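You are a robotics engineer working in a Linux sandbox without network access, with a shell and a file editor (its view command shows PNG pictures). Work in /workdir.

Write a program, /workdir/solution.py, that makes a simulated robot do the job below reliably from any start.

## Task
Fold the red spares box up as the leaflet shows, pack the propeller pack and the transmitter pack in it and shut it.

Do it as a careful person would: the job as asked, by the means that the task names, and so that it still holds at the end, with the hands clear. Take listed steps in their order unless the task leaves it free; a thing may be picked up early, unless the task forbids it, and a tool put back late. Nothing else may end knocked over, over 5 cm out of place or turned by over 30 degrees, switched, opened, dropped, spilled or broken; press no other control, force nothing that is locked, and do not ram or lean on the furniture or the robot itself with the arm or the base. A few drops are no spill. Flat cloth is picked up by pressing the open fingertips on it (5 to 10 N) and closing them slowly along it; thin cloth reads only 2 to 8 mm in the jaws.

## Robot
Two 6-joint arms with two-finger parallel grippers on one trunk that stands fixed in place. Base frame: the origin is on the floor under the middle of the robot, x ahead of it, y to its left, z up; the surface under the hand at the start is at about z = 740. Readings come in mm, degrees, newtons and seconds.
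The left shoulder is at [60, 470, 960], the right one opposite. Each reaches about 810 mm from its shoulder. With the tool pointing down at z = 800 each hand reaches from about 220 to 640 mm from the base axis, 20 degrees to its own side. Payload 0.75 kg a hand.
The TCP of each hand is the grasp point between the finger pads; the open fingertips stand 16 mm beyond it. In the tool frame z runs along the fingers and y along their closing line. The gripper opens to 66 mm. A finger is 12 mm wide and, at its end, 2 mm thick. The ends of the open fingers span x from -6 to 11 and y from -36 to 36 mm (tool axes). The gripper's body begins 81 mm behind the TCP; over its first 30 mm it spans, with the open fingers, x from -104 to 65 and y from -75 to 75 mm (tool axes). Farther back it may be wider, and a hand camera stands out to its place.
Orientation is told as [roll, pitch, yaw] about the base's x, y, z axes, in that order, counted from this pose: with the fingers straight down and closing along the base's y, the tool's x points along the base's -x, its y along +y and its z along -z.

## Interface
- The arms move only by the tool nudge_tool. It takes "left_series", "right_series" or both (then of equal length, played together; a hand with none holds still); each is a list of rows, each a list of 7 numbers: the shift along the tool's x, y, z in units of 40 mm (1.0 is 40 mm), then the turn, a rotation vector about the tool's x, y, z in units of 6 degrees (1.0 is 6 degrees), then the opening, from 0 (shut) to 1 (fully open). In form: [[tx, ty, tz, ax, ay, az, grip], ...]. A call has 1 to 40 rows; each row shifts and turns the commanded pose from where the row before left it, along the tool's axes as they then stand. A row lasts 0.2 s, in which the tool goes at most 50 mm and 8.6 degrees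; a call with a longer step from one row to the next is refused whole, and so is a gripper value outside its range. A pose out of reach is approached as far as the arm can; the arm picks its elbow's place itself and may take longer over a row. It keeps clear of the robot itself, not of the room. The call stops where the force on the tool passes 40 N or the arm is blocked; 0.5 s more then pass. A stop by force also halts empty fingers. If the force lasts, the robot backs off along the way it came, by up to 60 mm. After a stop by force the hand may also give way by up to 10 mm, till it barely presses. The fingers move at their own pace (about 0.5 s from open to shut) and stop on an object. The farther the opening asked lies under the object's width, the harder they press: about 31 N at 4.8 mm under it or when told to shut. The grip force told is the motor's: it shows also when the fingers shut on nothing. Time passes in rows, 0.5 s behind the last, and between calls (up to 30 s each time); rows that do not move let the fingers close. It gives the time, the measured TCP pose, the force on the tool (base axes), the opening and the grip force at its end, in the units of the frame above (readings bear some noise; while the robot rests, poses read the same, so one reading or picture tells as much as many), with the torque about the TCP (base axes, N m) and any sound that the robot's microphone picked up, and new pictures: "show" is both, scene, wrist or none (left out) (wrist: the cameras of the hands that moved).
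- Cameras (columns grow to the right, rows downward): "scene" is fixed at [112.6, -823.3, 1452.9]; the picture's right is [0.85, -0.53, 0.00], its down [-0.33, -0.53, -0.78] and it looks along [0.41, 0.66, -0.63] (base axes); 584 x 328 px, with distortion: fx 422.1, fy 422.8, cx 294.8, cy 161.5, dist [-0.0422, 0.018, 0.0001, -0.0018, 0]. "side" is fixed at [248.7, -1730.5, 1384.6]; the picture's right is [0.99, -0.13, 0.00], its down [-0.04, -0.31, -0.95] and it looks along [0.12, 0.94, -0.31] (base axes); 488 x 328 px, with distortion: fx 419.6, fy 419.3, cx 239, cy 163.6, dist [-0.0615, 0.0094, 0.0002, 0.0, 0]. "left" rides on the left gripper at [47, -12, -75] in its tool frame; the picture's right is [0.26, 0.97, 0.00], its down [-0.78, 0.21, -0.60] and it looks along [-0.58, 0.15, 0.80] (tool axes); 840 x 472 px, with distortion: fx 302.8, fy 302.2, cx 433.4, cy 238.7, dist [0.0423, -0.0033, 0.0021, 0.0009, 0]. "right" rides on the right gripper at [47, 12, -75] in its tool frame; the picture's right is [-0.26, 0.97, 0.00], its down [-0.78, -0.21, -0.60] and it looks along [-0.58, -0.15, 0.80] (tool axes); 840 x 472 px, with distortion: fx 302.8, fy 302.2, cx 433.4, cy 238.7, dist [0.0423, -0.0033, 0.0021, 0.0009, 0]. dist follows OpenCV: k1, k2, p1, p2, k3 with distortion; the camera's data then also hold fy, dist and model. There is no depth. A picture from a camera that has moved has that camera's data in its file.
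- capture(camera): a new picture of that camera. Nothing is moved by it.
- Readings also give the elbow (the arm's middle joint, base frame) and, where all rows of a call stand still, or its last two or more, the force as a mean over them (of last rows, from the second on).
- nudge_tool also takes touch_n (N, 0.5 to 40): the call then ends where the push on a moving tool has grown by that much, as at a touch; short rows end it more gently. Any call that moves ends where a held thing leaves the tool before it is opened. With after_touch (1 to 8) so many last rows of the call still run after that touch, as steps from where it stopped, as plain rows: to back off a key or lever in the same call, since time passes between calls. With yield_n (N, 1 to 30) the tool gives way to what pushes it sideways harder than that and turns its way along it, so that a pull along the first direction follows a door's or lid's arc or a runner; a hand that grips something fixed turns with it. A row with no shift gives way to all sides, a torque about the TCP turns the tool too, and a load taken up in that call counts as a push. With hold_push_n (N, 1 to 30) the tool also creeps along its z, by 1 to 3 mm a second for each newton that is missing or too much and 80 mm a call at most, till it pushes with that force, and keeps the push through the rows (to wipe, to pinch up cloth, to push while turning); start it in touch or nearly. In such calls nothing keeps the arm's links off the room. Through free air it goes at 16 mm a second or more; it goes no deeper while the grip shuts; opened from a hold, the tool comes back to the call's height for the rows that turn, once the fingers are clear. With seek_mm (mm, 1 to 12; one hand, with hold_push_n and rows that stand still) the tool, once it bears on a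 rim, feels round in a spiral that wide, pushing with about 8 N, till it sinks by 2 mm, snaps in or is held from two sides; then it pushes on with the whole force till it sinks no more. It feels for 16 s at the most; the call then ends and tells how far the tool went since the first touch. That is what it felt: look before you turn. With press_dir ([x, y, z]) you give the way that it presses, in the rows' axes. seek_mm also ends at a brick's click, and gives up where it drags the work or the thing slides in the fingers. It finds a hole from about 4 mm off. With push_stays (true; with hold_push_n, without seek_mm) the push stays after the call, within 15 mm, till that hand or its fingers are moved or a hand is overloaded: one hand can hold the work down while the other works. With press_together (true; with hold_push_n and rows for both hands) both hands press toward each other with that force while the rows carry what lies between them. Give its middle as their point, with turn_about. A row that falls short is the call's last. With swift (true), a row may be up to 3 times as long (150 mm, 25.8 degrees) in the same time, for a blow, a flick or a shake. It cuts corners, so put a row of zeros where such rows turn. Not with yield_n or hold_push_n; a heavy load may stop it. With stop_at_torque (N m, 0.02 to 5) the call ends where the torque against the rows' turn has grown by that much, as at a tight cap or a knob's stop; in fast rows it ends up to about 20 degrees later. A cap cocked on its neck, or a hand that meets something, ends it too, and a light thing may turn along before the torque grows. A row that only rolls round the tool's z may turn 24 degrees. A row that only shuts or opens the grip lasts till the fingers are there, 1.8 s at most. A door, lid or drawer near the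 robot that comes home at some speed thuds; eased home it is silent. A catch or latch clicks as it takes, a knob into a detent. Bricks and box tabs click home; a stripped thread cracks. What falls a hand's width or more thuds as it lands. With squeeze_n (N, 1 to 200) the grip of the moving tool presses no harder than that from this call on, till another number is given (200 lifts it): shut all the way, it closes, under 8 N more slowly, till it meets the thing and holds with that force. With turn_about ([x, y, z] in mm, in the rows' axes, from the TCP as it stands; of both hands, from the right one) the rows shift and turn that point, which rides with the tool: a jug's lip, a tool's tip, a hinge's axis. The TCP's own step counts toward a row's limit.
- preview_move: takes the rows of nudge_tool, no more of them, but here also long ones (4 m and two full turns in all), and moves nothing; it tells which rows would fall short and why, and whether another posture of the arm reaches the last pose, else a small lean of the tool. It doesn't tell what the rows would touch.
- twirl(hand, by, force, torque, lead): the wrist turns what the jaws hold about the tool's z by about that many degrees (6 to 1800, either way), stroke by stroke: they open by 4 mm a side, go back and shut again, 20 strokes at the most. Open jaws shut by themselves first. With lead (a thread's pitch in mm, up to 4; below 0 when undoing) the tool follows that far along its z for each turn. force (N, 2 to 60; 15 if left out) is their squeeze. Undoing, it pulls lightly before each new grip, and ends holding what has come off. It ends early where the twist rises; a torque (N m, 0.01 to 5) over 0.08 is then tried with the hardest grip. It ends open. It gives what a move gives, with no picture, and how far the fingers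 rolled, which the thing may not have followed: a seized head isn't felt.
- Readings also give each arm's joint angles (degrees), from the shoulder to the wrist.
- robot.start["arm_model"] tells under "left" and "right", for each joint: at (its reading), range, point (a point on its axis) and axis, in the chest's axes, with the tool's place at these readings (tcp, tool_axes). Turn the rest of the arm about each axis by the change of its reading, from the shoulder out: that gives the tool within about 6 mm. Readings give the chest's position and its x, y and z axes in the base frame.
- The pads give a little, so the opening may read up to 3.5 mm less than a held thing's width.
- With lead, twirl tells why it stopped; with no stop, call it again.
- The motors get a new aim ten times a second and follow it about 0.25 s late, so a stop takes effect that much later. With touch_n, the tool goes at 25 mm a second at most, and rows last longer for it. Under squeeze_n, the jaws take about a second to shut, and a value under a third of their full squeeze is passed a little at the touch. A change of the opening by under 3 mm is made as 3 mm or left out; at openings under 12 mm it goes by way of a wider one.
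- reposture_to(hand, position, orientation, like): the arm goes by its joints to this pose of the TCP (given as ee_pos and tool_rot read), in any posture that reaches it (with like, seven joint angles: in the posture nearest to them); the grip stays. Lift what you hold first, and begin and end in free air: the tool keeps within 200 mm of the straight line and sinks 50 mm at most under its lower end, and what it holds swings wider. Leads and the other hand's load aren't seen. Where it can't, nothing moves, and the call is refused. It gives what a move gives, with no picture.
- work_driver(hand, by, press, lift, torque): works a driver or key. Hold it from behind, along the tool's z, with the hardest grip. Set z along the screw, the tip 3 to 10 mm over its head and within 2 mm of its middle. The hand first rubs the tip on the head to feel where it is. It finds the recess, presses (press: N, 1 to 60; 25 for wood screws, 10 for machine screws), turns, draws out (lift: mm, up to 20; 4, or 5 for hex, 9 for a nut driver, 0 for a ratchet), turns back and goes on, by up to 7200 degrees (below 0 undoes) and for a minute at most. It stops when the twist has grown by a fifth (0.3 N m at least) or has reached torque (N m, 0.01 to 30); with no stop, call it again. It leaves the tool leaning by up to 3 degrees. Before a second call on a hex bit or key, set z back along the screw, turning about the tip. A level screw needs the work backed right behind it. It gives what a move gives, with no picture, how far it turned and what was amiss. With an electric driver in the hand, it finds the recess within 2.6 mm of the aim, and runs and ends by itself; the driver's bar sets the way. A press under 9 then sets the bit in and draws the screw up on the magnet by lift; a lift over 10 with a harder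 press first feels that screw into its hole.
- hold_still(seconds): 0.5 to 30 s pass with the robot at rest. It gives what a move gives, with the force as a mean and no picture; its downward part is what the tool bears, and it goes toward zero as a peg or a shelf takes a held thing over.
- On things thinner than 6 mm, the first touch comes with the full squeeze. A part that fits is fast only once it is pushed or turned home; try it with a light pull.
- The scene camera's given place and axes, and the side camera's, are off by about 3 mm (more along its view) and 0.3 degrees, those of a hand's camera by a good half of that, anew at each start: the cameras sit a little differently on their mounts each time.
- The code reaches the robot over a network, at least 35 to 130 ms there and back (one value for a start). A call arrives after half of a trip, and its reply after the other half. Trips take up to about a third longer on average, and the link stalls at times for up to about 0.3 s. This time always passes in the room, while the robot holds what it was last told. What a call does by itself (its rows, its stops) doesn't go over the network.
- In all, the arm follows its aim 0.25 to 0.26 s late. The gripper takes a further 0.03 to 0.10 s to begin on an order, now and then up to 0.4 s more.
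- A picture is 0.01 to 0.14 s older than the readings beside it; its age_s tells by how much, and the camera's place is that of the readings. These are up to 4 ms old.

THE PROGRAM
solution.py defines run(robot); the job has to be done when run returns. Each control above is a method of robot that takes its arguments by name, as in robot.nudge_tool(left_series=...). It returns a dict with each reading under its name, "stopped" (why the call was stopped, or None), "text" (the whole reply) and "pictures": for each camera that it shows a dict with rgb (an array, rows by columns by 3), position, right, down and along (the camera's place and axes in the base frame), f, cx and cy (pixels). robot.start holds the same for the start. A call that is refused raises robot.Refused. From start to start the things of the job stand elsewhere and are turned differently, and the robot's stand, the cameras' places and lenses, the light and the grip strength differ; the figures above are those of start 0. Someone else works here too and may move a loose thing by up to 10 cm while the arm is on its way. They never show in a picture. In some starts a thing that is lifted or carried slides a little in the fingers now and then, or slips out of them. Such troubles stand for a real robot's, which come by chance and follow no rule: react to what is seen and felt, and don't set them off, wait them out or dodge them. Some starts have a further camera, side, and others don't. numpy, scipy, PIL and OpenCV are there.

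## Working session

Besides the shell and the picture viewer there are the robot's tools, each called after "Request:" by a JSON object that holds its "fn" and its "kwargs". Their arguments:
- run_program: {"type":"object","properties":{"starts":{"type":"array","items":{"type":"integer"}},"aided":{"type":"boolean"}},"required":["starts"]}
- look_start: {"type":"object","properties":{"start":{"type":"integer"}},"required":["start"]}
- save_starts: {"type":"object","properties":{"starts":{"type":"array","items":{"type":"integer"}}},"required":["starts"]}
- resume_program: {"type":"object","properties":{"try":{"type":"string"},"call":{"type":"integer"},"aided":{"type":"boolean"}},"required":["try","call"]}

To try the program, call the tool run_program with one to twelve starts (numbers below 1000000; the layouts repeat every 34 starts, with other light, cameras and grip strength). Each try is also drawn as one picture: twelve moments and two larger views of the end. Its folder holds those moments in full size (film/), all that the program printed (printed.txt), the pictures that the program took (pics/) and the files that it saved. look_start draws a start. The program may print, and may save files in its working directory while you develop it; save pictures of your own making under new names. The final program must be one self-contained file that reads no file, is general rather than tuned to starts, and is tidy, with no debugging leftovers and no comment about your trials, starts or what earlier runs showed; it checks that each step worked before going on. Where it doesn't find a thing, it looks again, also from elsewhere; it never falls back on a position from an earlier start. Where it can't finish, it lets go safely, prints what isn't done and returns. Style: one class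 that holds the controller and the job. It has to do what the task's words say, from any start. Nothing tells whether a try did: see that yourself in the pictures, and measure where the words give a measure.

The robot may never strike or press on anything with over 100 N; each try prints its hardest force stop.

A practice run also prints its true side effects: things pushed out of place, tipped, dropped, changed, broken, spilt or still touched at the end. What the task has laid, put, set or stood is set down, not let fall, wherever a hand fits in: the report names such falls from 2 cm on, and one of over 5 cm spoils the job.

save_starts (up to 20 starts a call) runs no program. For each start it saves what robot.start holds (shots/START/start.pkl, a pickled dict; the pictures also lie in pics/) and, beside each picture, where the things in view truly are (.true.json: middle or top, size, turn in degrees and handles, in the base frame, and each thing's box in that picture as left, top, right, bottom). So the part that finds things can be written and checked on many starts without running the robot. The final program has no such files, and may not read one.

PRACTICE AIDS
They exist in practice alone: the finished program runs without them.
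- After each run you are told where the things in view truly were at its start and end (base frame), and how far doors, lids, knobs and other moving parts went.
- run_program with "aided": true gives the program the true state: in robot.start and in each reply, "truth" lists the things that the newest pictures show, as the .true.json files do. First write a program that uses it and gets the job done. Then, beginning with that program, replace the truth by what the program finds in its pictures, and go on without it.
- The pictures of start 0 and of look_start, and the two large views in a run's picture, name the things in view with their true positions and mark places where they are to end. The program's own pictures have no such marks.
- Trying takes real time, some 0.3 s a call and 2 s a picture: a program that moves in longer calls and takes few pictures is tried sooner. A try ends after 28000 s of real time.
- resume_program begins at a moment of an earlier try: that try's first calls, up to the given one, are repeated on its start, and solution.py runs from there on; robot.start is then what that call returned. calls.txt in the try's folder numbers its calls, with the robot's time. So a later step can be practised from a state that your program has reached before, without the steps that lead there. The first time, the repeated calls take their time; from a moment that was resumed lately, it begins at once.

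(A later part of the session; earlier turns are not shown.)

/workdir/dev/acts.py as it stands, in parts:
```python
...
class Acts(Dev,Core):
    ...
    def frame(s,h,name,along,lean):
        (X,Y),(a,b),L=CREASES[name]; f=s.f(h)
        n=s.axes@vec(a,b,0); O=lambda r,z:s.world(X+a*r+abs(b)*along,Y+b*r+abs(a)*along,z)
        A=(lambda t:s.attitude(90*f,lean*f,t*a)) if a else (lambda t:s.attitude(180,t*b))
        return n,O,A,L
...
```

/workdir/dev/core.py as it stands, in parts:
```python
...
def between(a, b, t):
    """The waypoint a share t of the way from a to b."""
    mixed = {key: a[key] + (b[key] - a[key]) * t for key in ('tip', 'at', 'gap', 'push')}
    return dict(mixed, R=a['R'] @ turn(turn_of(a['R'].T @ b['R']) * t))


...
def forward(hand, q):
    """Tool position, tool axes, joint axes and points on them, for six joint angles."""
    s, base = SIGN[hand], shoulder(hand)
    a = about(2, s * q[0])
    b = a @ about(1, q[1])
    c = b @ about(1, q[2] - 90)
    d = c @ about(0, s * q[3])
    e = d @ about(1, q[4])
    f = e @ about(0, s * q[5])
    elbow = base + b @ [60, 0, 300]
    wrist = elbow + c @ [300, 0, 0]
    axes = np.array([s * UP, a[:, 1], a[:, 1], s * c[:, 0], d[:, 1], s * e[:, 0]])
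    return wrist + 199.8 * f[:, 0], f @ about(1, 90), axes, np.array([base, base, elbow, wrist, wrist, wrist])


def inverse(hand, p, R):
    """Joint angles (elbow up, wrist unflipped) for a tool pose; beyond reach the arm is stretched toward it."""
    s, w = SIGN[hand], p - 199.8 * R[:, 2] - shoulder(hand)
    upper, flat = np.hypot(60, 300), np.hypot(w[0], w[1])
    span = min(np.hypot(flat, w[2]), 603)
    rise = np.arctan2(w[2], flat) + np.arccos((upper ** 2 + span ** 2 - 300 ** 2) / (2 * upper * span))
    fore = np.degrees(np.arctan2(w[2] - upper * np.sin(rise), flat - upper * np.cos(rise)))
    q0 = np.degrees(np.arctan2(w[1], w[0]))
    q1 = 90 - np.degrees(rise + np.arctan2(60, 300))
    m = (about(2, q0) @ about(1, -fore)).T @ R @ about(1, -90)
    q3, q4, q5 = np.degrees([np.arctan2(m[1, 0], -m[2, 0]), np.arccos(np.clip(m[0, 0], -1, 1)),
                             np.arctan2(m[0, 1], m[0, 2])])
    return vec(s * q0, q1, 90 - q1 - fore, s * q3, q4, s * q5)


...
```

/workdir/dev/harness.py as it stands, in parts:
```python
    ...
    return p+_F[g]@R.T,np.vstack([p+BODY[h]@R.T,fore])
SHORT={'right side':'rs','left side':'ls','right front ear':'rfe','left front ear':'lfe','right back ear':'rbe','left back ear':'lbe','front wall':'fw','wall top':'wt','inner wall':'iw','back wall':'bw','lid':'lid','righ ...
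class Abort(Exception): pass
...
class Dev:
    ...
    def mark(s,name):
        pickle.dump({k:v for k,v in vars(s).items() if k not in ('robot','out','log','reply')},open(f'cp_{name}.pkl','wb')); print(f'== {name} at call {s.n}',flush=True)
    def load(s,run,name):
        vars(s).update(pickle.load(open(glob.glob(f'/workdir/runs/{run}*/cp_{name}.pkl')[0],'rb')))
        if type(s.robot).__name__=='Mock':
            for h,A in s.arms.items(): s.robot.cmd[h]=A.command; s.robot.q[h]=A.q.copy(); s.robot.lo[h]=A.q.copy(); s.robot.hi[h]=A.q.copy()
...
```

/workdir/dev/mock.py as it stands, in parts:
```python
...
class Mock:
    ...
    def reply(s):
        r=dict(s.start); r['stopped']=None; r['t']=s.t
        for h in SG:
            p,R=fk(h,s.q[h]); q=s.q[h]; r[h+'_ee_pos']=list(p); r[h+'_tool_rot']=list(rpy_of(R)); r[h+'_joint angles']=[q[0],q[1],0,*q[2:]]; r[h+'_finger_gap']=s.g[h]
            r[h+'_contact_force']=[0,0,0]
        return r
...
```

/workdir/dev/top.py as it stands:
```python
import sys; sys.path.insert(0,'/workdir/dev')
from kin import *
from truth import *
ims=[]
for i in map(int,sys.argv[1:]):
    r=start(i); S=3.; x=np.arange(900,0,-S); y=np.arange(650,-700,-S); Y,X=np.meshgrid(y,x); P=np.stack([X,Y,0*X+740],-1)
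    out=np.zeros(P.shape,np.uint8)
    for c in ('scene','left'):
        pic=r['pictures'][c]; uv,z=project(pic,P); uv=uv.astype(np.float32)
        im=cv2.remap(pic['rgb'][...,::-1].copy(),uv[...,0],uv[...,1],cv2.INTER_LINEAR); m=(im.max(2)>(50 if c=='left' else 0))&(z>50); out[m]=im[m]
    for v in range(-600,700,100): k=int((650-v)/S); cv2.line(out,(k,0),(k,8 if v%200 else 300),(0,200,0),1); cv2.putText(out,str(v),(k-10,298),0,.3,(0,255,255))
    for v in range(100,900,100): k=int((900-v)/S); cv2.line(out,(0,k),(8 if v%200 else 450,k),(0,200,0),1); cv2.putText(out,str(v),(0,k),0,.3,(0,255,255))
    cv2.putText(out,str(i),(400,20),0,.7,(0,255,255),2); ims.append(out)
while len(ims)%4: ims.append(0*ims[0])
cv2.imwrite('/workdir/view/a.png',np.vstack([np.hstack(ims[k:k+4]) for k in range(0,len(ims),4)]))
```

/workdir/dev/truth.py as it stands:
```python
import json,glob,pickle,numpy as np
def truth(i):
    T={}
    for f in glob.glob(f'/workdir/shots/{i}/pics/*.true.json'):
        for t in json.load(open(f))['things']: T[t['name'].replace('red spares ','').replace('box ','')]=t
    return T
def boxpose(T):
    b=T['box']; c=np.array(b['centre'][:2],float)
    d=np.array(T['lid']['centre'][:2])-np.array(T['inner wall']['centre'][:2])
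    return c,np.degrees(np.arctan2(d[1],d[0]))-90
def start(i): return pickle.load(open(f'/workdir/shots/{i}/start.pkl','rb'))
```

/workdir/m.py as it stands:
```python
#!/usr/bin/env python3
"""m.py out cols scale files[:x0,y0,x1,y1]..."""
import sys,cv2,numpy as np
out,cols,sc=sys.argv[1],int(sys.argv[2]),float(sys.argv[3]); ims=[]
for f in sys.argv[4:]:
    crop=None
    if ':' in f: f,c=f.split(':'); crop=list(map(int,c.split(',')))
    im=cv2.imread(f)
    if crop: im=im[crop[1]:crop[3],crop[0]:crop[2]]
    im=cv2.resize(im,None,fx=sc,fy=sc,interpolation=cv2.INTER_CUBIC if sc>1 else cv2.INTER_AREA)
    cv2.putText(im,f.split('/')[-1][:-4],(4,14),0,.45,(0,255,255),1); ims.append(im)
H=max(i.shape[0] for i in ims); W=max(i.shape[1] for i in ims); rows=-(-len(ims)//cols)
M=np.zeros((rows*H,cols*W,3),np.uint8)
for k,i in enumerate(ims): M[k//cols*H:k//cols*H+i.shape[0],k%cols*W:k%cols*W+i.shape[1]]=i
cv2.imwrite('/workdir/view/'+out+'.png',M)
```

View /workdir/view/a.png

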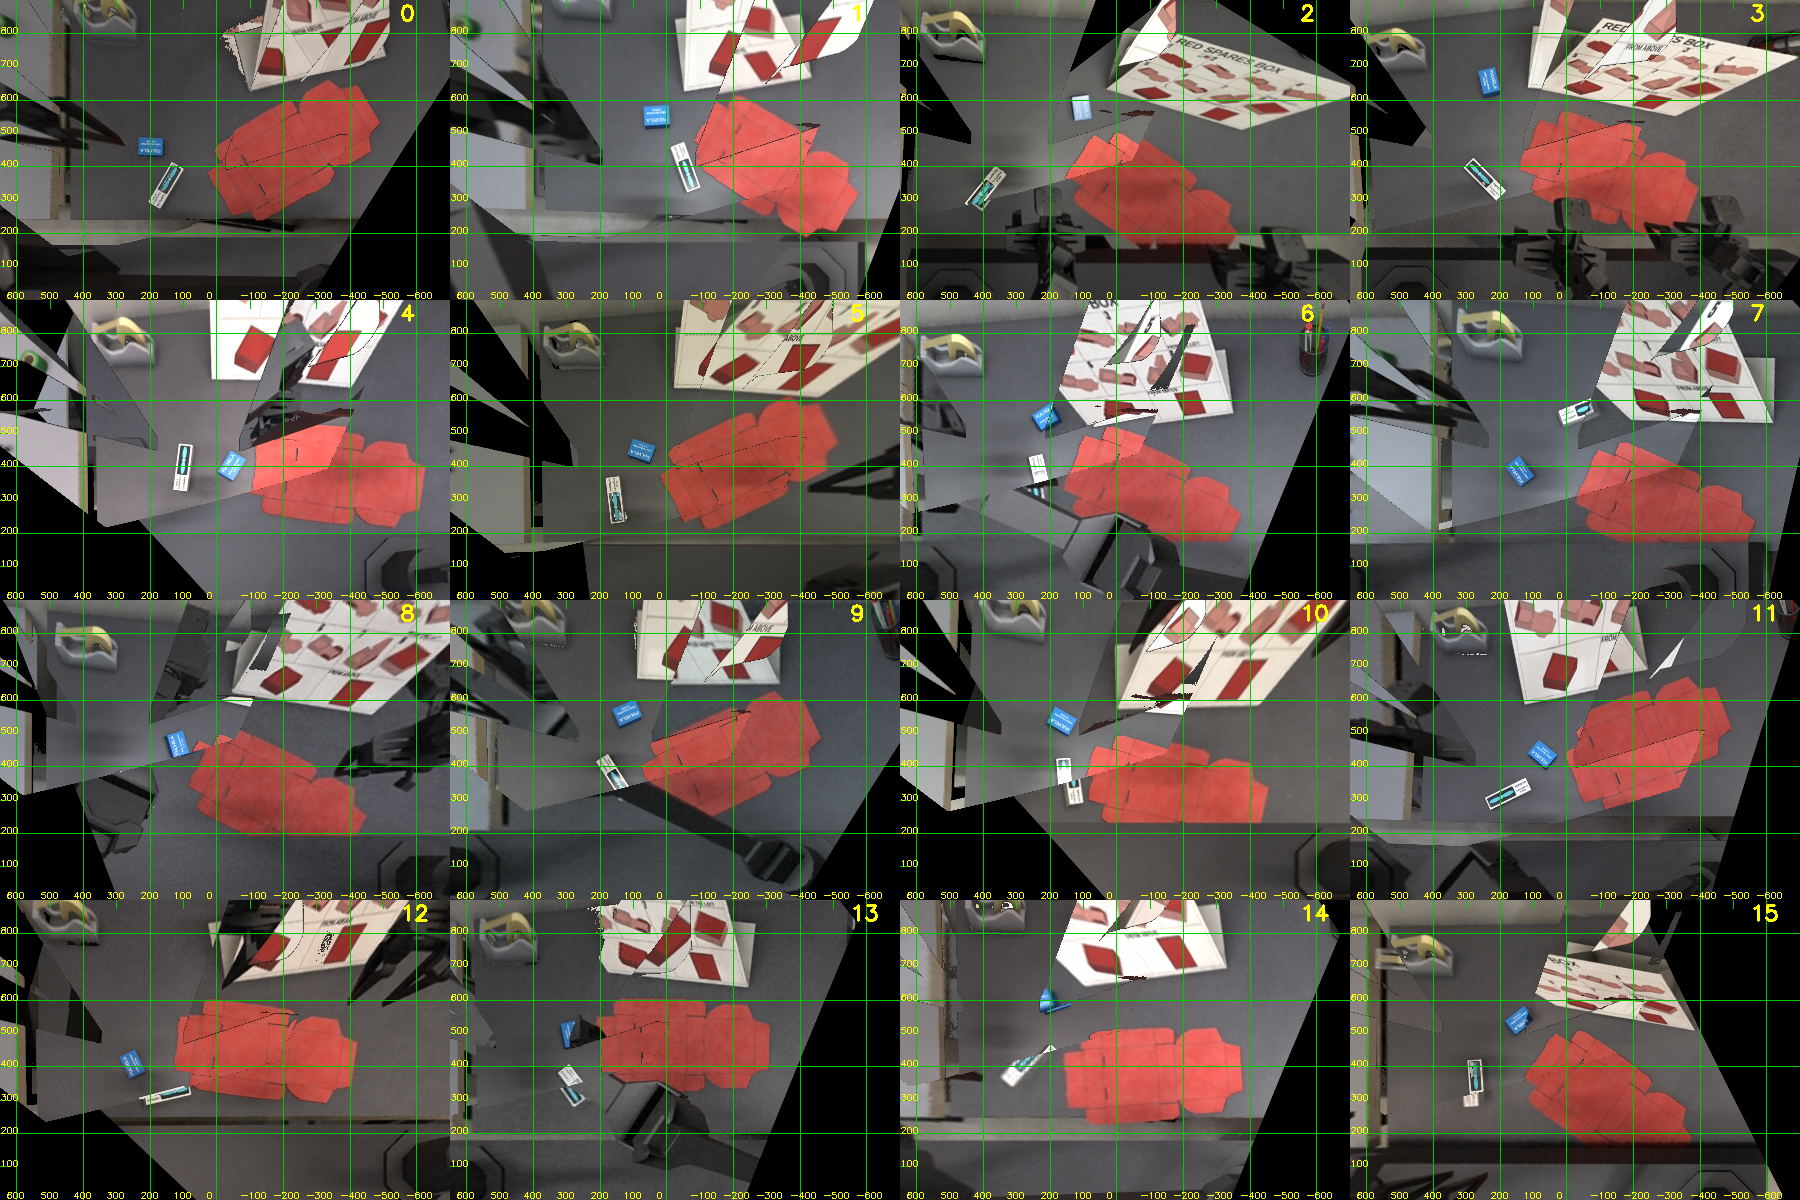

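```bash
cd /workdir && python3 dev/top.py 16 18 19 20 21 22 23 24 25 26 27 28 29 30 31 32 33
```

```text
(no output)
```

View /workdir/view/a.png

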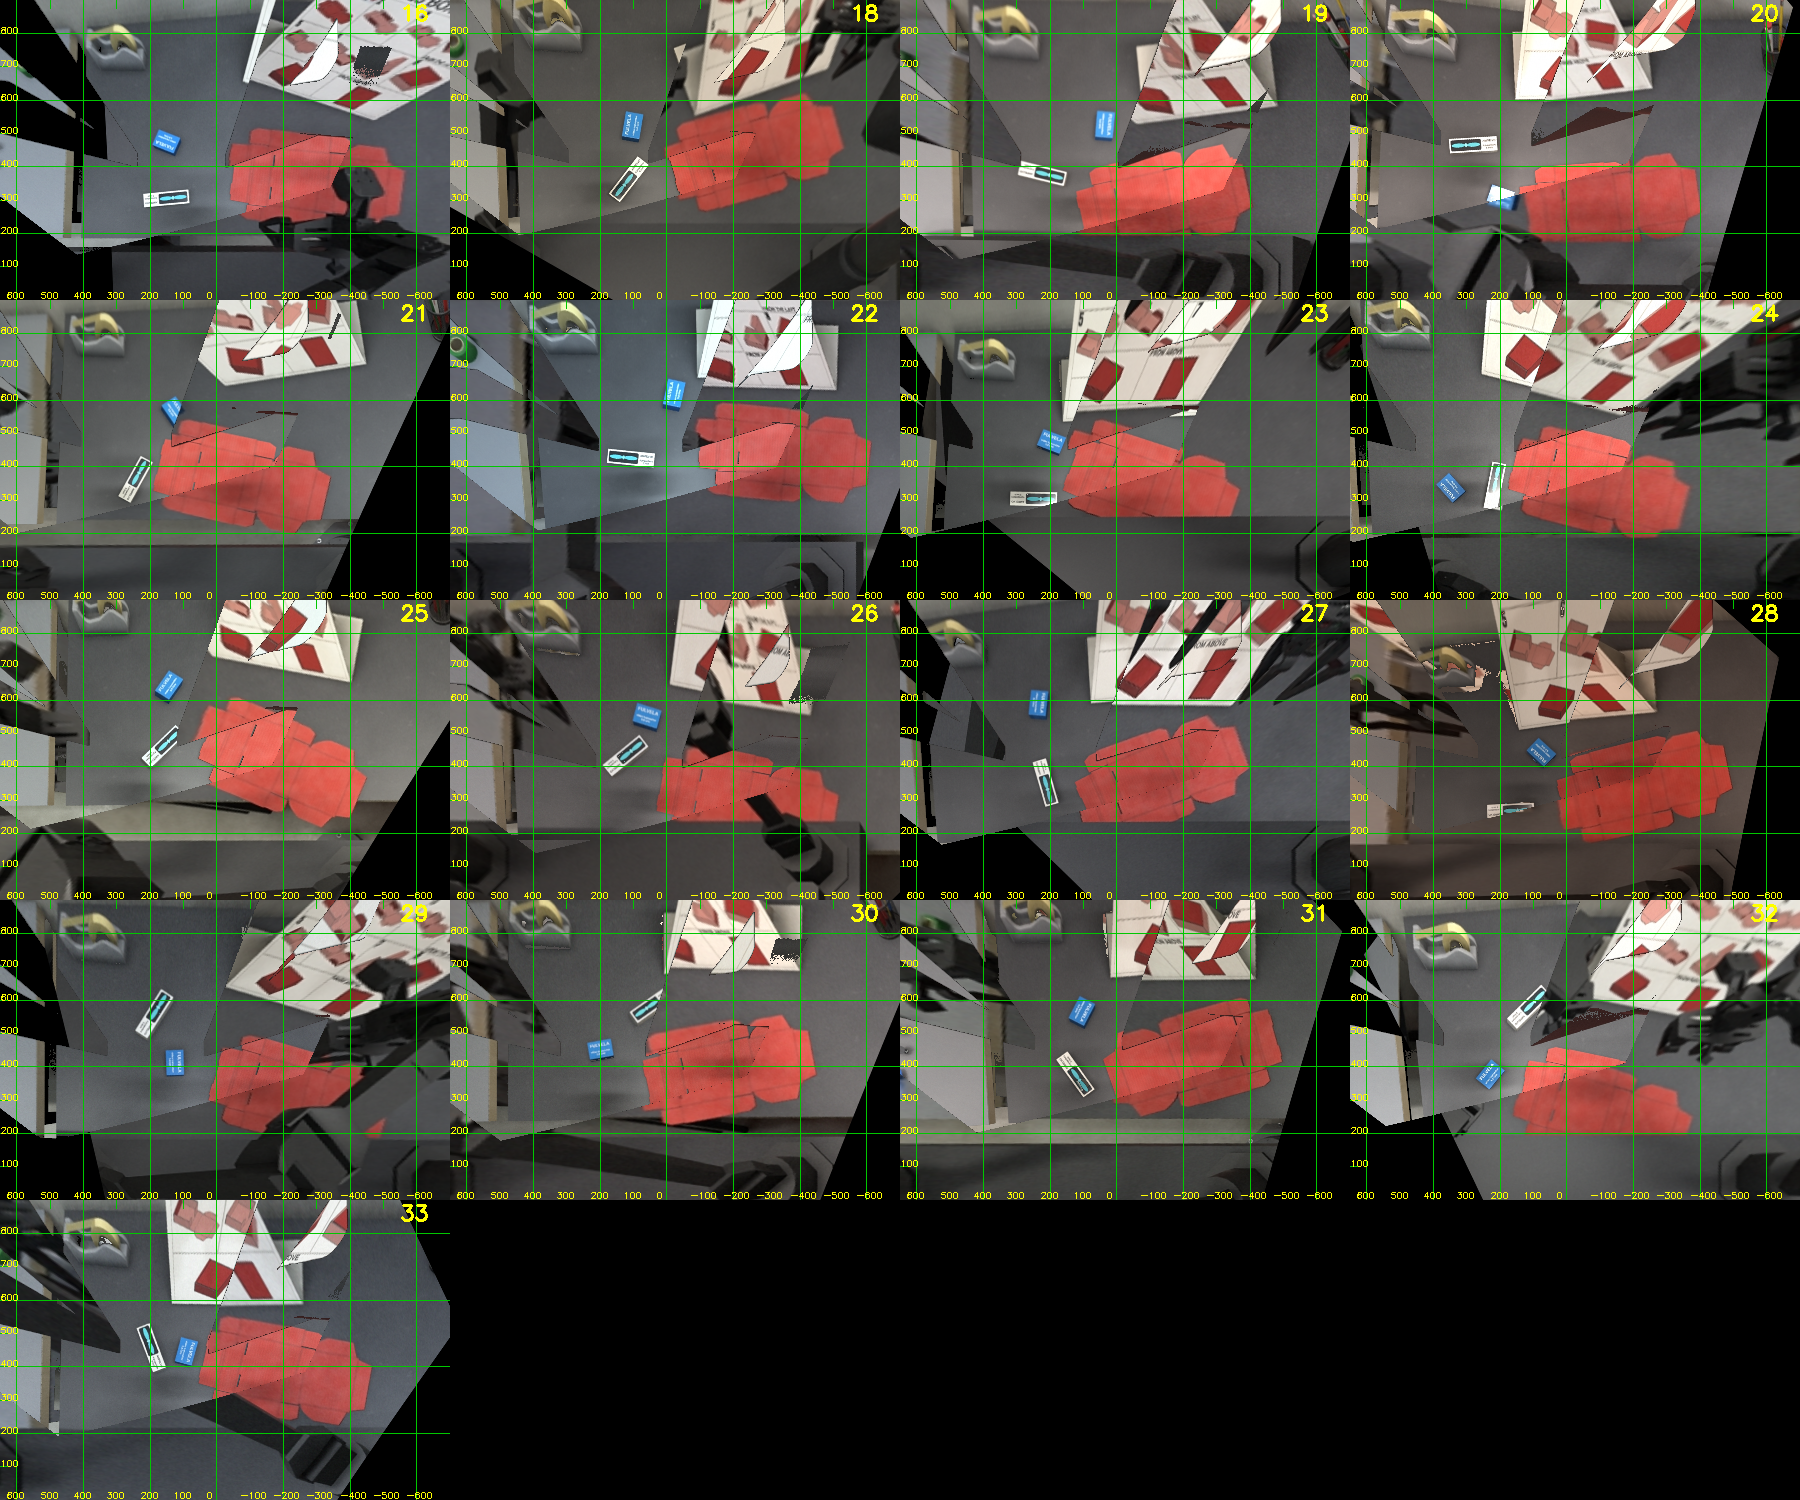

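```bash
cd /workdir && ls runs/038_start17/pics | tr '\n' ' '; ./m.py a 2 1 shots/2/pics/000_right.png shots/25/pics/000_left.png $(ls runs/038_start17/pics/*left.png runs/038_start17/pics/*right.png)
```

```text
000_left.json 000_left.png 000_right.json 000_right.png 000_scene.json 000_scene.png 000_side.json 000_side.png 121_scene.json 121_scene.png 147_scene.json 147_scene.png 150_scene.json 150_scene.png 154_scene.json 154_scene.png 157_scene.json 157_scene.png 158_left.json 158_left.png 159_right.json 159_right.png 
```

View /workdir/view/a.png

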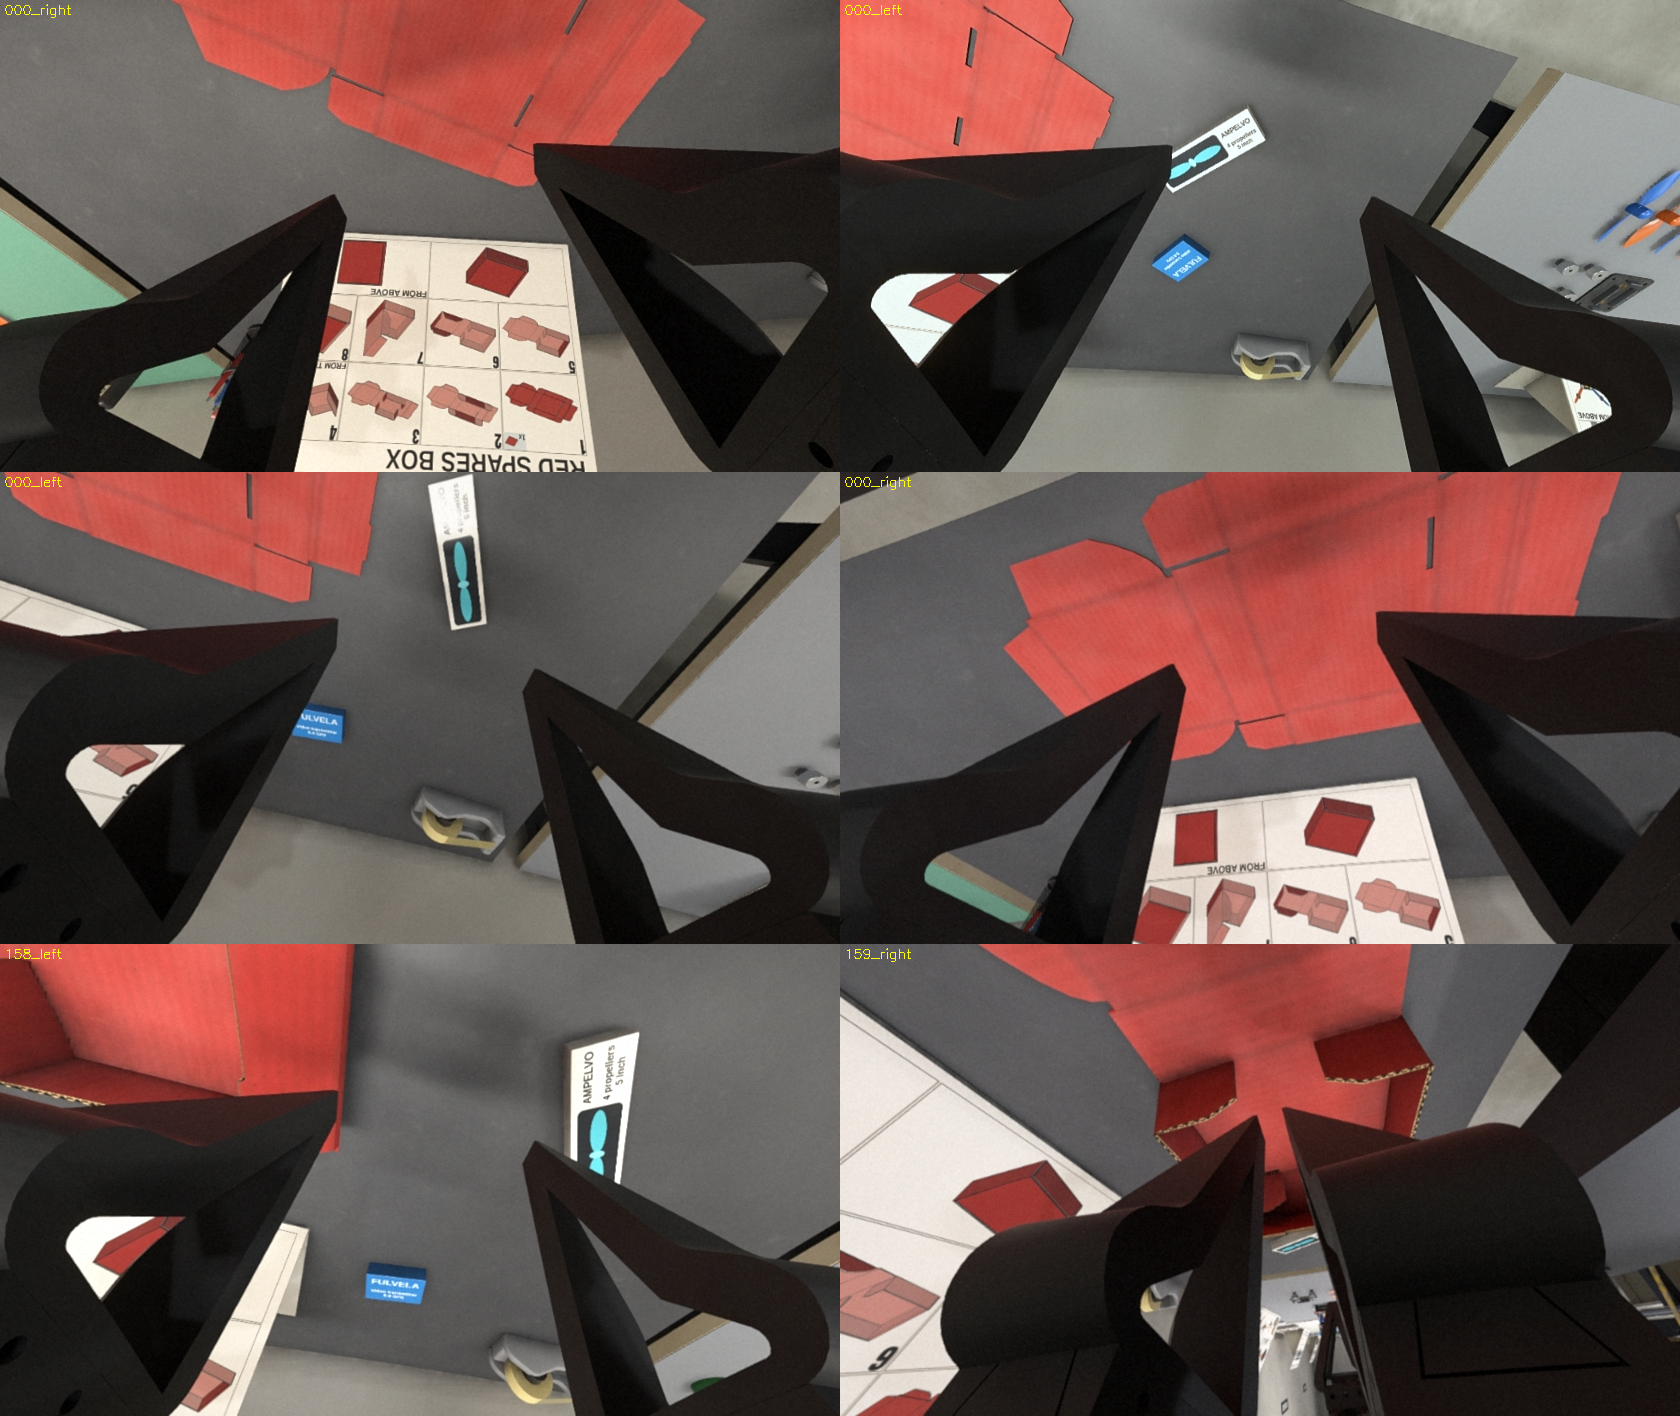

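```bash
cd /workdir && cat > /tmp/l.py <<'E'
import sys; sys.path.insert(0,'/workdir/dev')
from truth import *
np.set_printoptions(suppress=True,precision=3,linewidth=200)
r=start(0); print({k:(type(v).__name__) for k,v in r['pictures']['left'].items()}); print([k for k in r])
for i in range(0,34,3):
    r=start(i); p=r['pictures']['left']; q=r['pictures']['right']
    print(i,p['rgb'].shape,p.get('model'),round(p['f']),round(p['fy']),round(p['cx']),round(p['cy']),p['dist'],r['chest position'],r['left_ee_pos'],r['right_ee_pos'],np.median(p['rgb'][:140].reshape(-1,3),0),truth(i)['box']['foot_top_z'])
E
python3 /tmp/l.py; ls runs/005_start17 runs/005_start17/pics | head -20; cat runs/005_start17/solution.py | head -40
```

```text
{'position': 'ndarray', 'right': 'ndarray', 'down': 'ndarray', 'along': 'ndarray', 'f': 'float', 'cx': 'float', 'cy': 'float', 'fy': 'float', 'dist': 'ndarray', 'model': 'str', 'age_s': 'float', 'rgb': 'ndarray'}
['stopped', 'text', 't', 'left_ee_pos', 'left_tool_rot', 'left_contact_force', 'left_torque', 'left_finger_gap', 'left_grip_force', 'left_joint angles', 'left_elbow', 'right_ee_pos', 'right_tool_rot', 'right_contact_force', 'right_torque', 'right_finger_gap', 'right_grip_force', 'right_joint angles', 'right_elbow', 'chest position', 'chest axes', 'pictures', 'arm_model']
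0 (472, 840, 3) radial 303 302 433 239 [ 0.042 -0.003  0.002  0.001  0.   ] [0.0, -0.0, 959.9] [280.5, 75.1, 1053.4] [307.5, -175.4, 1069.4] [127.  70.  67.] [740.0, 743.0]
3 (472, 840, 3) radial 303 302 433 239 [ 0.042 -0.003  0.002  0.001  0.   ] [0.1, 0.0, 960.0] [353.0, 225.1, 1044.2] [338.7, -102.5, 973.0] [110.  86.  81.] [740.0, 743.0]
6 (472, 840, 3) radial 303 302 433 239 [ 0.042 -0.003  0.002  0.001  0.   ] [0.1, 0.1, 960.0] [397.1, 295.3, 1003.4] [285.5, -51.1, 1060.9] [125. 117. 121.] [740.0, 743.0]
9 (472, 840, 3) radial 303 302 433 239 [ 0.042 -0.003  0.002  0.001  0.   ] [0.1, -0.0, 959.9] [396.5, 132.7, 971.3] [335.7, -111.8, 1024.3] [106.  88.  86.] [740.0, 743.0]
12 (472, 840, 3) radial 303 302 433 239 [ 0.042 -0.003  0.002  0.001  0.   ] [0.1, 0.0, 959.8] [375.0, 185.4, 1013.5] [333.3, -118.9, 1016.6] [98. 80. 76.] [740.0, 743.0]
15 (472, 840, 3) radial 303 302 433 239 [ 0.042 -0.003  0.002  0.001  0.   ] [-0.0, 0.0, 960.1] [396.7, 212.6, 1017.9] [285.9, -48.2, 1023.1] [95. 84. 80.] [740.0, 743.0]
18 (472, 840, 3) radial 303 302 433 239 [ 0.042 -0.003  0.002  0.001  0.   ] [-0.0, -0.2, 959.9] [326.7, 135.4, 987.9] [399.4, -260.0, 1021.0] [112.  96.  90.] [740.0, 743.0]
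21 (472, 840, 3) radial 303 302 433 239 [ 0.042 -0.003  0.002  0.001  0.   ] [-0.1, 0.2, 959.9] [350.1, 229.9, 1047.5] [343.9, -81.9, 970.5] [155. 101.  96.] [740.0, 743.0]
24 (472, 840, 3) radial 303 302 433 239 [ 0.042 -0.003  0.002  0.001  0.   ] [0.0, -0.1, 960.2] [327.4, 260.9, 1066.2] [286.4, -44.6, 1051.1] [134. 104.  96.] [740.0, 743.0]
27 (472, 840, 3) radial 303 302 433 239 [ 0.042 -0.003  0.002  0.001  0.   ] [-0.1, 0.0, 959.9] [314.4, 163.2, 1047.2] [337.7, -104.8, 975.5] [100.  79.  77.] [740.0, 743.0]
30 (472, 840, 3) radial 303 302 433 239 [ 0.042 -0.003  0.002  0.001  0.   ] [0.0, -0.2, 959.9] [322.9, 145.8, 1033.5] [401.7, -194.8, 986.8] [109.  83.  79.] [740.0, 743.0]
33 (472, 840, 3) radial 303 302 433 239 [ 0.042 -0.003  0.002  0.001  0.   ] [-0.1, -0.0, 960.1] [333.5, 119.5, 1033.0] [326.2, -137.6, 996.6] [101.  93.  93.] [740.0, 743.0]
runs/005_start17:
calls.txt
film
film.png
log.pkl
pics
printed.txt
solution.py

runs/005_start17/pics:
000_left.json
000_left.png
000_right.json
000_right.png
000_scene.json
000_scene.png
000_side.json
000_side.png
002_right.json
002_right.png
import sys; sys.path.insert(0,'/workdir/dev')
from ctl0 import *
def run(robot):
    c=Ctl(robot); rng=np.random.default_rng(1)
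    b=np.array([t for t in robot.start['truth'] if t['name']=='red spares box'][0]['centre'])
    park={'left':([300,330,1000],tool()),'right':([300,-330,1000],tool())}
    c.go(**park)
    for h in ('right','left'):
        s=SG[h]
        for i in range(24):
            while True:
                R=tool(rng.uniform(-100,100)+s*40,rng.uniform(0,40),rng.uniform(-110,110)+s*55)
                p=b+[rng.uniform(-90,60),rng.uniform(-150,100),rng.uniform(70,200)]
                q=ik(h,p,R)
                if q is not None and q[2]>25 and abs(q[5])<165 and abs(q[3])<90 and 20<q[4]<120 and (p-200*R[:,2])[0]>200: break
            r=c.go(**{h:(p,R)},show='wrist',settle=2)
            print(h,q_of(r,h)-ik(h,*c.cmd[h],q_of(r,h)),np.array(r[h+'_contact_force']), pose_of(r,h)[0]-p)
        c.go(**{h:park[h]})
    c.save()
```

```bash
cd /workdir && grep -rh -o "[^.]*reach[^.]*\.[^.]*\." runs/0*/o.txt runs/0*/printed.txt 2>/dev/null | cut -c1-260 | sort | uniq | head -5; grep -rh "! .*reach" runs/0*/o.txt | cut -c1-260 | head -5; grep -rh "held thing" runs/0*/o.txt | cut -c1-260 | head -3; grep -rh "heard" runs/0*/o.txt | cut -c1-200 | head -5; cat runs/042_start17/o.txt | cut -c1-150; cat runs/041_start17/o.txt | cut -c1-150 | tail -22
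```

```text
   ! 117 right hand out of reach, appro row 1 (row 1: the arm would meet the robot's body; short by 24.0 mm and 1.
   ! 142 right hand out of reach, appro row 22 (row 22: the arm is stretched; short by 12.0 mm and 0.
   ! 143 right hand out of reach, appro row 1 (row 1: the arm is stretched; short by 25.0 mm and 0.
   ! 24 right hand out of reach, appro row 13 (row 13: the arm would meet the robot's body; short by 7.0 mm and 0.
   ! 25 right hand out of reach, appro row 1 (row 1: the arm would meet the robot's body; short by 13.0 mm and 1.
   ! 24 right hand out of reach, appro row 13 (row 13: the arm would meet the robot's body; short by 7.0 mm and 0.0 degrees)
   ! 25 right hand out of reach, appro row 1 (row 1: the arm would meet the robot's body; short by 13.0 mm and 1.0 degrees)
   ! 32 right hand out of reach, appro row 4 (row 4: the arm would meet the robot's body; short by 5.0 mm and 0.0 degrees)
   ! 33 right hand out of reach, appro row 1 (row 1: the arm would meet the robot's body; short by 7.0 mm and 1.0 degrees)
   ! 49 right hand out of reach, appro row 10 (row 10: the arm would meet the robot's body; short by 24.0 mm and 0.0 degrees)
   ! STOP 104 stopped in row 2 (left hand): the held thing left the tool; the commanded pose is now the measured one
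   ! STOP 115 stopped in row 2 (left hand): the held thing left the tool; the commanded pose is now the measured one
   ! 116 stopped in row 1 (left hand) the held thing left the tool; the commanded pose is now the measured one
   ! 123 heard click, click
   ! 123 heard click, click
  111 roll (35, 56, 12, 44) 86/74/22/87/90/90/89 e [-0.  -1.6 -0.5] 44.5/0.2 [0. 0.]
  112 roll (36, 46, 6, 41) 88/89/22/89/90/91/90 e [-0.2 -2.1 -0.8] 41.5/0.3 [0. 0.]
  113 roll (35, 34, 0, 39) 88/97/28/90/90/90/90 e [-1.1 -1.   1.5] 38.5/0.0 [0. 0.]
  114 roll (31, 23, -3, 36) 88/97/43/90/90/90/90 e [-0.2  0.4  1.1] 35.8/1.5 [-0.1 -2. ]
  115 roll (31, 21, -3, 36) 88/97/43/90/90/90/90 e [-0.1  0.5  2.6] 36.0/1.1 [-0.1 -2. ]
grip 0 {'squeeze_n': 200} 90/85/77/89/90/90/90 18.8/31.7 [ -1.  -72.5  23.9]
grip 0 {'squeeze_n': 12} 90/85/77/89/90/90/90 19.0/14.7 [ -1.1 -72.5  24. ]
grip 0 {'squeeze_n': 6} 90/87/75/89/90/90/90 19.5/7.9 [ -1.  -72.8  24. ]
grip 0 {'squeeze_n': 3} 90/87/75/89/90/90/90 19.8/4.5 [ -1.1 -72.8  23.8]
grip 0 {'squeeze_n': 200} 90/74/94/89/90/90/90 15.2/28.4 [ -1.5 -74.8  23.8]
-8 90/69/106/89/90/90/90 12.0/18.2 1
-13 90/72/108/88/90/90/90 10.0/33.3 3
   ! 123 heard click, click
-18 90/80/101/89/90/90/90 12.5/33.1 3
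grip 50 {} 90/79/100/89/90/90/90 49.5/0.1 [ -0.6 -78.7  31.6]
128 end  box[374.0, -37.0]-178.0 fw=90 iw=100 lbe=87 lfe=90 rbe=87 rfe=90 wt=79
== rolled at call 128
.7, 66.0, 54.3]
left_elbow: [209.1, 252.9, 1116.2]
right_ee_pos: [376.5, -192.2, 881.2]
right_tool_rot: [-1.6, -25.0, 92.8]
right_contact_force: [0.6, 0.5, 0.3]
right_torque: [0.0, 0.04, 0.01]
right_finger_gap: 8.2
right_grip_force: 0.1
right_joint angles: [31.6, 13.3, 0.0, 112.7, 30.6, 44.2, -81.2]
right_elbow: [167.9, -404.1, 1238.1]
left joints allow a turn about the tool's z of: [230.0, -120.0]
chest position: [0.1, -0.1, 960.0]
chest axes: [[1.0, 0.0, 0.0], [0.0, 1.0, 0.0], [0.0, 0.0, 1.0]]
  120 w (9, 22, -2, 12) 89/71/103/89/90/90/90 e [-3.7  6.2 13.3] 12.2/0.0 [-3.8  5.1]
  121 w (9, 22, -2, 15) 89/71/103/89/90/90/90 e [-3.3  6.1 12. ] 15.2/0.0 [-3.8  5.1]
  122 w (7, 22, -8, 0) 90/78/102/89/90/90/90 e [-4.3  6.  16.8] 8.8/33.2 [-4.7  8.2]
   ! 123 heard click, click
  123 w (7, 22, -12, 0) 90/81/99/89/90/90/90 e [-4.7  6.9 18.7] 9.5/32.6 [-4.7  9.2]
  124 w (7, 22, 4, 0) 90/72/108/89/90/90/90 e [-4.8  5.6 12.2] 8.2/32.5 [-5.6 12.2]
   ! 128 taken 
128 end  box[378.0, -38.0]-178.0 fw=90 iw=109 lbe=87 lfe=90 ls=90 rbe=87 rfe=90 rs=89 wt=70
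== rolled at call 128
```

```bash
mkdir -p /workdir/src && cd /workdir/src && cat > a_head.py <<'E'
"""Folds the red spares box as its leaflet shows, packs both packs in it and shuts it.

Lengths are in mm, angles in degrees, forces in N. The box's frame has its origin under the middle of the base,
Y toward the lid and Z up. The box is worked with its lid to the right, so X points toward the robot ("near"),
the left hand works at the front wall and the right hand at the lid.
"""
from types import SimpleNamespace

import cv2
import numpy as np
from numpy.lib.stride_tricks import sliding_window_view
from scipy.ndimage import gaussian_filter1d, map_coordinates
from scipy.optimize import least_squares
from scipy.spatial import ConvexHull
from scipy.spatial.transform import Rotation

LEFT, RIGHT = HANDS = ('left', 'right')
SIGN = {LEFT: -1, RIGHT: 1}
TABLE = 740.0
UP = np.array([0.0, 0.0, 1.0])
STILL = np.zeros(3)
DOWN_POSE = np.diag([-1.0, 1.0, -1.0])
TIP = np.array([2.3, 0.0, 16.8])                      # middle of the fingertips, tool frame
OPEN = 66.0
REACH = 570.0                                         # comfortable distance from shoulder to wrist
PLAY = np.array([.13, .45, .39, .16, .22, .18])       # joint friction over stiffness, degrees
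PLAY_LOADED = np.array([0, .08, 0, 0, 0, 0])          # its growth per N m of gravity load
SAG = np.array([0, .175, .085, .5, .6, .5])           # degrees per N m of gravity load
STIFF = np.array([250, 265, 230, 60, 60, 30.0])       # joint stiffness, N m per radian

CARD = 2.8                                            # thickness of the card
PACKS = {'propeller pack': (134, 40), 'transmitter pack': (70, 50)}
PACK_HEIGHT = 18.0
BACKGROUND, INNER_FACE, OUTER_FACE, CUT_EDGE = range(4)
COLOURS = np.array([[90, 90], [225, 82], [150, 35], [110, 75.0]])     # their red, and mean of green and blue


class Setback(Exception):
    """A step did not go as planned."""


# ---- geometry ----

def vec(*values):
    return np.array(values, float)


def unit(v):
    return v / np.linalg.norm(v)


def cos(degrees):
    return np.cos(np.radians(degrees))


def sin(degrees):
    return np.sin(np.radians(degrees))


def wrap(degrees, period=360):
    return (degrees + period / 2) % period - period / 2


def ramp(value, start, end):
    return float(np.clip((value - start) / (end - start), 0, 1))


def turn(vector):
    """Rotation matrix of a rotation vector."""
    return cv2.Rodrigues(np.radians(np.asarray(vector, float)))[0]


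def turn_of(matrix):
    return np.degrees(Rotation.from_matrix(matrix).as_rotvec())


def about(axis, degrees):
    return turn(np.eye(3)[axis] * degrees)


def placed(points, place):
    """Plane points after a turn by place[2] and a shift by place[:2]."""
    return np.asarray(points, float) @ about(2, place[2])[:2, :2].T + place[:2]


def rectangle(size):
    return np.array([(1, 1), (-1, 1), (-1, -1), (1, -1)]) * np.array(size) / 2


def between(a, b, t):
    """The waypoint a share t of the way from a to b."""
    mixed = {key: a[key] + (b[key] - a[key]) * t for key in ('tip', 'at', 'gap', 'push')}
    return dict(mixed, R=a['R'] @ turn(turn_of(a['R'].T @ b['R']) * t))


def tool_axes(facing, lean=0.0, tilt=0.0, frame=np.eye(3)):
    """The hand's camera looks toward `facing` (from the frame's X); the fingers lean toward Y and tilt toward X."""
    return frame @ about(1, -tilt) @ about(0, lean) @ about(2, facing) @ DOWN_POSE


def finger(R, toward, gap):
    """The inner edge of the tip of the finger on the side `toward`, in the tool frame."""
    return TIP + vec(0, np.sign(R[:, 1] @ toward) * gap / 2, 0)


# ---- the arms' kinematics ----

def shoulder(hand):
    return vec(60, -470 * SIGN[hand], 960)


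def forward(hand, q):
    """Tool position, tool axes, joint axes and points on them, for six joint angles."""
    s, base = SIGN[hand], shoulder(hand)
    a = about(2, s * q[0])
    b = a @ about(1, q[1])
    c = b @ about(1, q[2] - 90)
    d = c @ about(0, s * q[3])
    e = d @ about(1, q[4])
    f = e @ about(0, s * q[5])
    elbow = base + b @ [60, 0, 300]
    wrist = elbow + c @ [300, 0, 0]
    axes = np.array([s * UP, a[:, 1], a[:, 1], s * c[:, 0], d[:, 1], s * e[:, 0]])
    return wrist + 199.8 * f[:, 0], f @ about(1, 90), axes, np.array([base, base, elbow, wrist, wrist, wrist])


def inverse(hand, p, R):
    """Joint angles (elbow up, wrist unflipped) for a tool pose; beyond reach the arm is stretched toward it."""
    s, w = SIGN[hand], p - 199.8 * R[:, 2] - shoulder(hand)
    upper, flat = np.hypot(60, 300), np.hypot(w[0], w[1])
    span = min(np.hypot(flat, w[2]), 603)
    rise = np.arctan2(w[2], flat) + np.arccos((upper ** 2 + span ** 2 - 300 ** 2) / (2 * upper * span))
    fore = np.degrees(np.arctan2(w[2] - upper * np.sin(rise), flat - upper * np.cos(rise)))
    q0 = np.degrees(np.arctan2(w[1], w[0]))
    q1 = 90 - np.degrees(rise + np.arctan2(60, 300))
    m = (about(2, q0) @ about(1, -fore)).T @ R @ about(1, -90)
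    q3, q4, q5 = np.degrees([np.arctan2(m[1, 0], -m[2, 0]), np.arccos(np.clip(m[0, 0], -1, 1)),
                             np.arctan2(m[0, 1], m[0, 2])])
    return vec(s * q0, q1, 90 - q1 - fore, s * q3, q4, s * q5)


def shortfall(hand, tip, R):
    """The level shift that brings a pose of the fingertips within comfortable reach."""
    w = tip - R @ (TIP + 199.8 * UP) - shoulder(hand)
    excess = np.hypot(w[0], w[1]) - np.sqrt(REACH ** 2 - w[2] ** 2)
    return -unit(vec(w[0], w[1], 0)) * max(excess, 0)


def hand_solids(gap):
    """Generous convex hulls of the fingers and of the gripper's body, in the tool frame."""
    sections = [(-5, 9.5, -2, 4, 19), (-25, 24, 1, 27, -33), (-30, 30, 1, 31, -50), (-30, 30, 1, 31, -70)]
    parts = [[(x, s * (gap / 2 + y), z) for x0, x1, y0, y1, z in sections for x in (x0, x1) for y in (y0, y1)]
             for s in (1, -1)]
    for x0, x1, y1, z0, z1 in (-35, 30, 80, -68, -105), (-108, 68, 32, -62, -132), (-45, 45, 45, -100, -260):
        parts.append([(x, y, z) for x in (x0, x1) for y in (-y1, y1) for z in (z0, z1)])
    return [ConvexHull(part).equations for part in parts]


# ---- the blank as a tree of hinged panels ----

def make_panels():
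    """Each panel with its parent, its crease (a point and the direction away from it) and its flat outline."""
    def mirrored(*half):
        return [*half, *[(-x, y) for x, y in half[::-1]]]

    plan = {'base': (None, (0, 0), (0, 0), mirrored((86.5, -81.5), (86.5, 81.5))),
            'front wall': ('base', (0, -81.5), (0, -1), mirrored((87.5, -132.5), (87.5, -81.5))),
            'wall top': ('front wall', (0, -132.5), (0, -1), mirrored((83, -139.4), (83, -132.5))),
            'inner wall': ('wall top', (0, -139.4), (0, -1), mirrored((80.5, -187.5), (83, -139.4))),
            'back wall': ('base', (0, 81.5), (0, 1), mirrored((87.5, 81.5), (87.5, 132.5))),
            'lid': ('back wall', (0, 132.5), (0, 1), mirrored((82, 132.5), (82, 285.6))),
            'flap': ('lid', (0, 285.6), (0, 1), mirrored((78, 285.6), (65, 329.5)))}
    ear = np.array([(89, 78.2), (136, 78.2), (136, 118), (126, 137.3), (89, 137.3)])
    wing = np.array([(82, 139), (96, 146), (107, 156), (125.5, 184), (125.5, 263), (82, 279)])
    for where, s in ('near', 1), ('far', -1):
        side = where + ' side'
        plan[side] = 'base', (86.5 * s, 0), (s, 0), rectangle((51.2, 156.4)) + (112.1 * s, 0)
        plan[where + ' front ear'] = side, (0, -78.2), (0, -1), ear * (s, -1)
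        plan[where + ' back ear'] = side, (0, 78.2), (0, 1), ear * (s, 1)
        plan[where + ' wing'] = 'lid', (82 * s, 0), (s, 0), wing * (s, 1)
        plan[where + ' tab'] = 'inner wall', (0, 0), (0, 0), rectangle((31, 2.8)) + (48 * s, -188.9)
    panels = {name: SimpleNamespace(parent=parent, hinge=vec(*hinge, CARD / 2), out=vec(*out, 0),
                                    outline=np.array(outline, float)) for name, (parent, hinge, out, outline) in plan.items()}
    for name, panel in panels.items():
        panel.planes, panel.shades = [(0, 0, 1, -CARD), (0, 0, -1, 0)], [INNER_FACE, OUTER_FACE]
        panel.points, panel.tangents = [], []
        for a, b in zip(panel.outline, np.roll(panel.outline, -1, axis=0)):
            along, length = unit(b - a), np.linalg.norm(b - a)
            normal = vec(along[1], -along[0])
            normal *= np.sign(normal @ (a - panel.outline.mean(axis=0)))
            creases = [p for p in panels.values() if (p is panel or p.parent == name) and p.out.any()
                       and np.abs((np.array([a, b]) - p.hinge[:2]) @ p.out[:2]).max() < .1]
            panel.planes.append((*normal, 0, -normal @ a))
            panel.shades.append(OUTER_FACE if creases else CUT_EDGE)
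            if all(p is panel for p in creases):
                count = max(int(length / 6), 1)
                panel.points += [(*(a + (b - a) * (k + .5) / count), CARD / 2) for k in range(count)]
                panel.tangents += [(*along, 0)] * count
        panel.planes, panel.shades = np.array(panel.planes), np.array(panel.shades)
        panel.points, panel.tangents = np.reshape(panel.points, (-1, 3)), np.reshape(panel.tangents, (-1, 3))
    return panels


PANELS = make_panels()
CREASES = [name for name, panel in PANELS.items() if panel.out.any()]
OWNERS = np.array([name for name, panel in PANELS.items() for _ in panel.points])


def panel_frames(place, angles):
    """Rotation and shift that take each panel from the flat plan to where it is."""
    frames = {None: (about(2, place[2]), vec(place[0], place[1], TABLE))}
    for name, panel in PANELS.items():
        R, t = frames[panel.parent]
        Q = turn(vec(panel.out[1], -panel.out[0], 0) * angles.get(name, 0))
        frames[name] = R @ Q, t + R @ (panel.hinge - Q @ panel.hinge)
    return frames


def edge_points(frames, slid=0.0):
    """Points along all edges of the box, optionally slid along their edge."""
    return np.vstack([(p.points + slid * p.tangents) @ frames[name][0].T + frames[name][1] for name, p in PANELS.items()])


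def footprint(place, angles):
    """The panels' outlines seen from straight above."""
    frames = panel_frames(place, angles)
    return [(p.outline @ frames[name][0][:, :2].T + frames[name][1])[:, :2] for name, p in PANELS.items()]


# ---- pictures ----

def pierce(planes, origin, rays):
    """How far along each ray it enters a convex solid (infinity for a miss), and through which plane."""
    slope = rays @ planes[:, :3].T
    with np.errstate(divide='ignore', invalid='ignore'):
        depth = -(planes[:, :3] @ origin + planes[:, 3]) / slope
    entries = np.where(slope < 0, depth, -np.inf)
    entry, leaving = entries.max(axis=1), np.where(slope > 0, depth, np.inf).min(axis=1)
    return np.where((entry > 0) & (entry < leaving), entry, np.inf), entries.argmax(axis=1)


def rays_of(view, pixels):
    return np.column_stack([(pixels - view.centre) / view.focal, np.ones(len(pixels))]) @ view.R.T


def pixels_of(view, points, error=np.zeros(6)):
    """Where points show, and their depth; `error` shifts and turns the camera."""
    seen = (points - view.p - error[:3]) @ (turn(error[3:]) @ view.R)
    depth = np.maximum(seen[..., 2], 1.0)
    return seen[..., :2] / depth[..., None] * view.focal + view.centre, depth


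def draw_box(view, frames, pixels):
    """The shade and the depth that the box would show at these pixels."""
    rays = rays_of(view, pixels)
    shades, nearest = np.full(len(rays), BACKGROUND), np.full(len(rays), np.inf)
    for name, panel in PANELS.items():
        R, t = frames[name]
        depth, plane = pierce(panel.planes, (view.p - t) @ R, rays @ R)
        shades = np.where(depth < nearest, panel.shades[plane], shades)
        nearest = np.minimum(depth, nearest)
    return shades, nearest


def sample(image, pixels):
    return map_coordinates(image, [pixels[..., 1], pixels[..., 0]], order=1)


def match_edges(view, frames, reach):
    """Slides the expected look of each visible edge point across the picture, by up to `reach` pixels.

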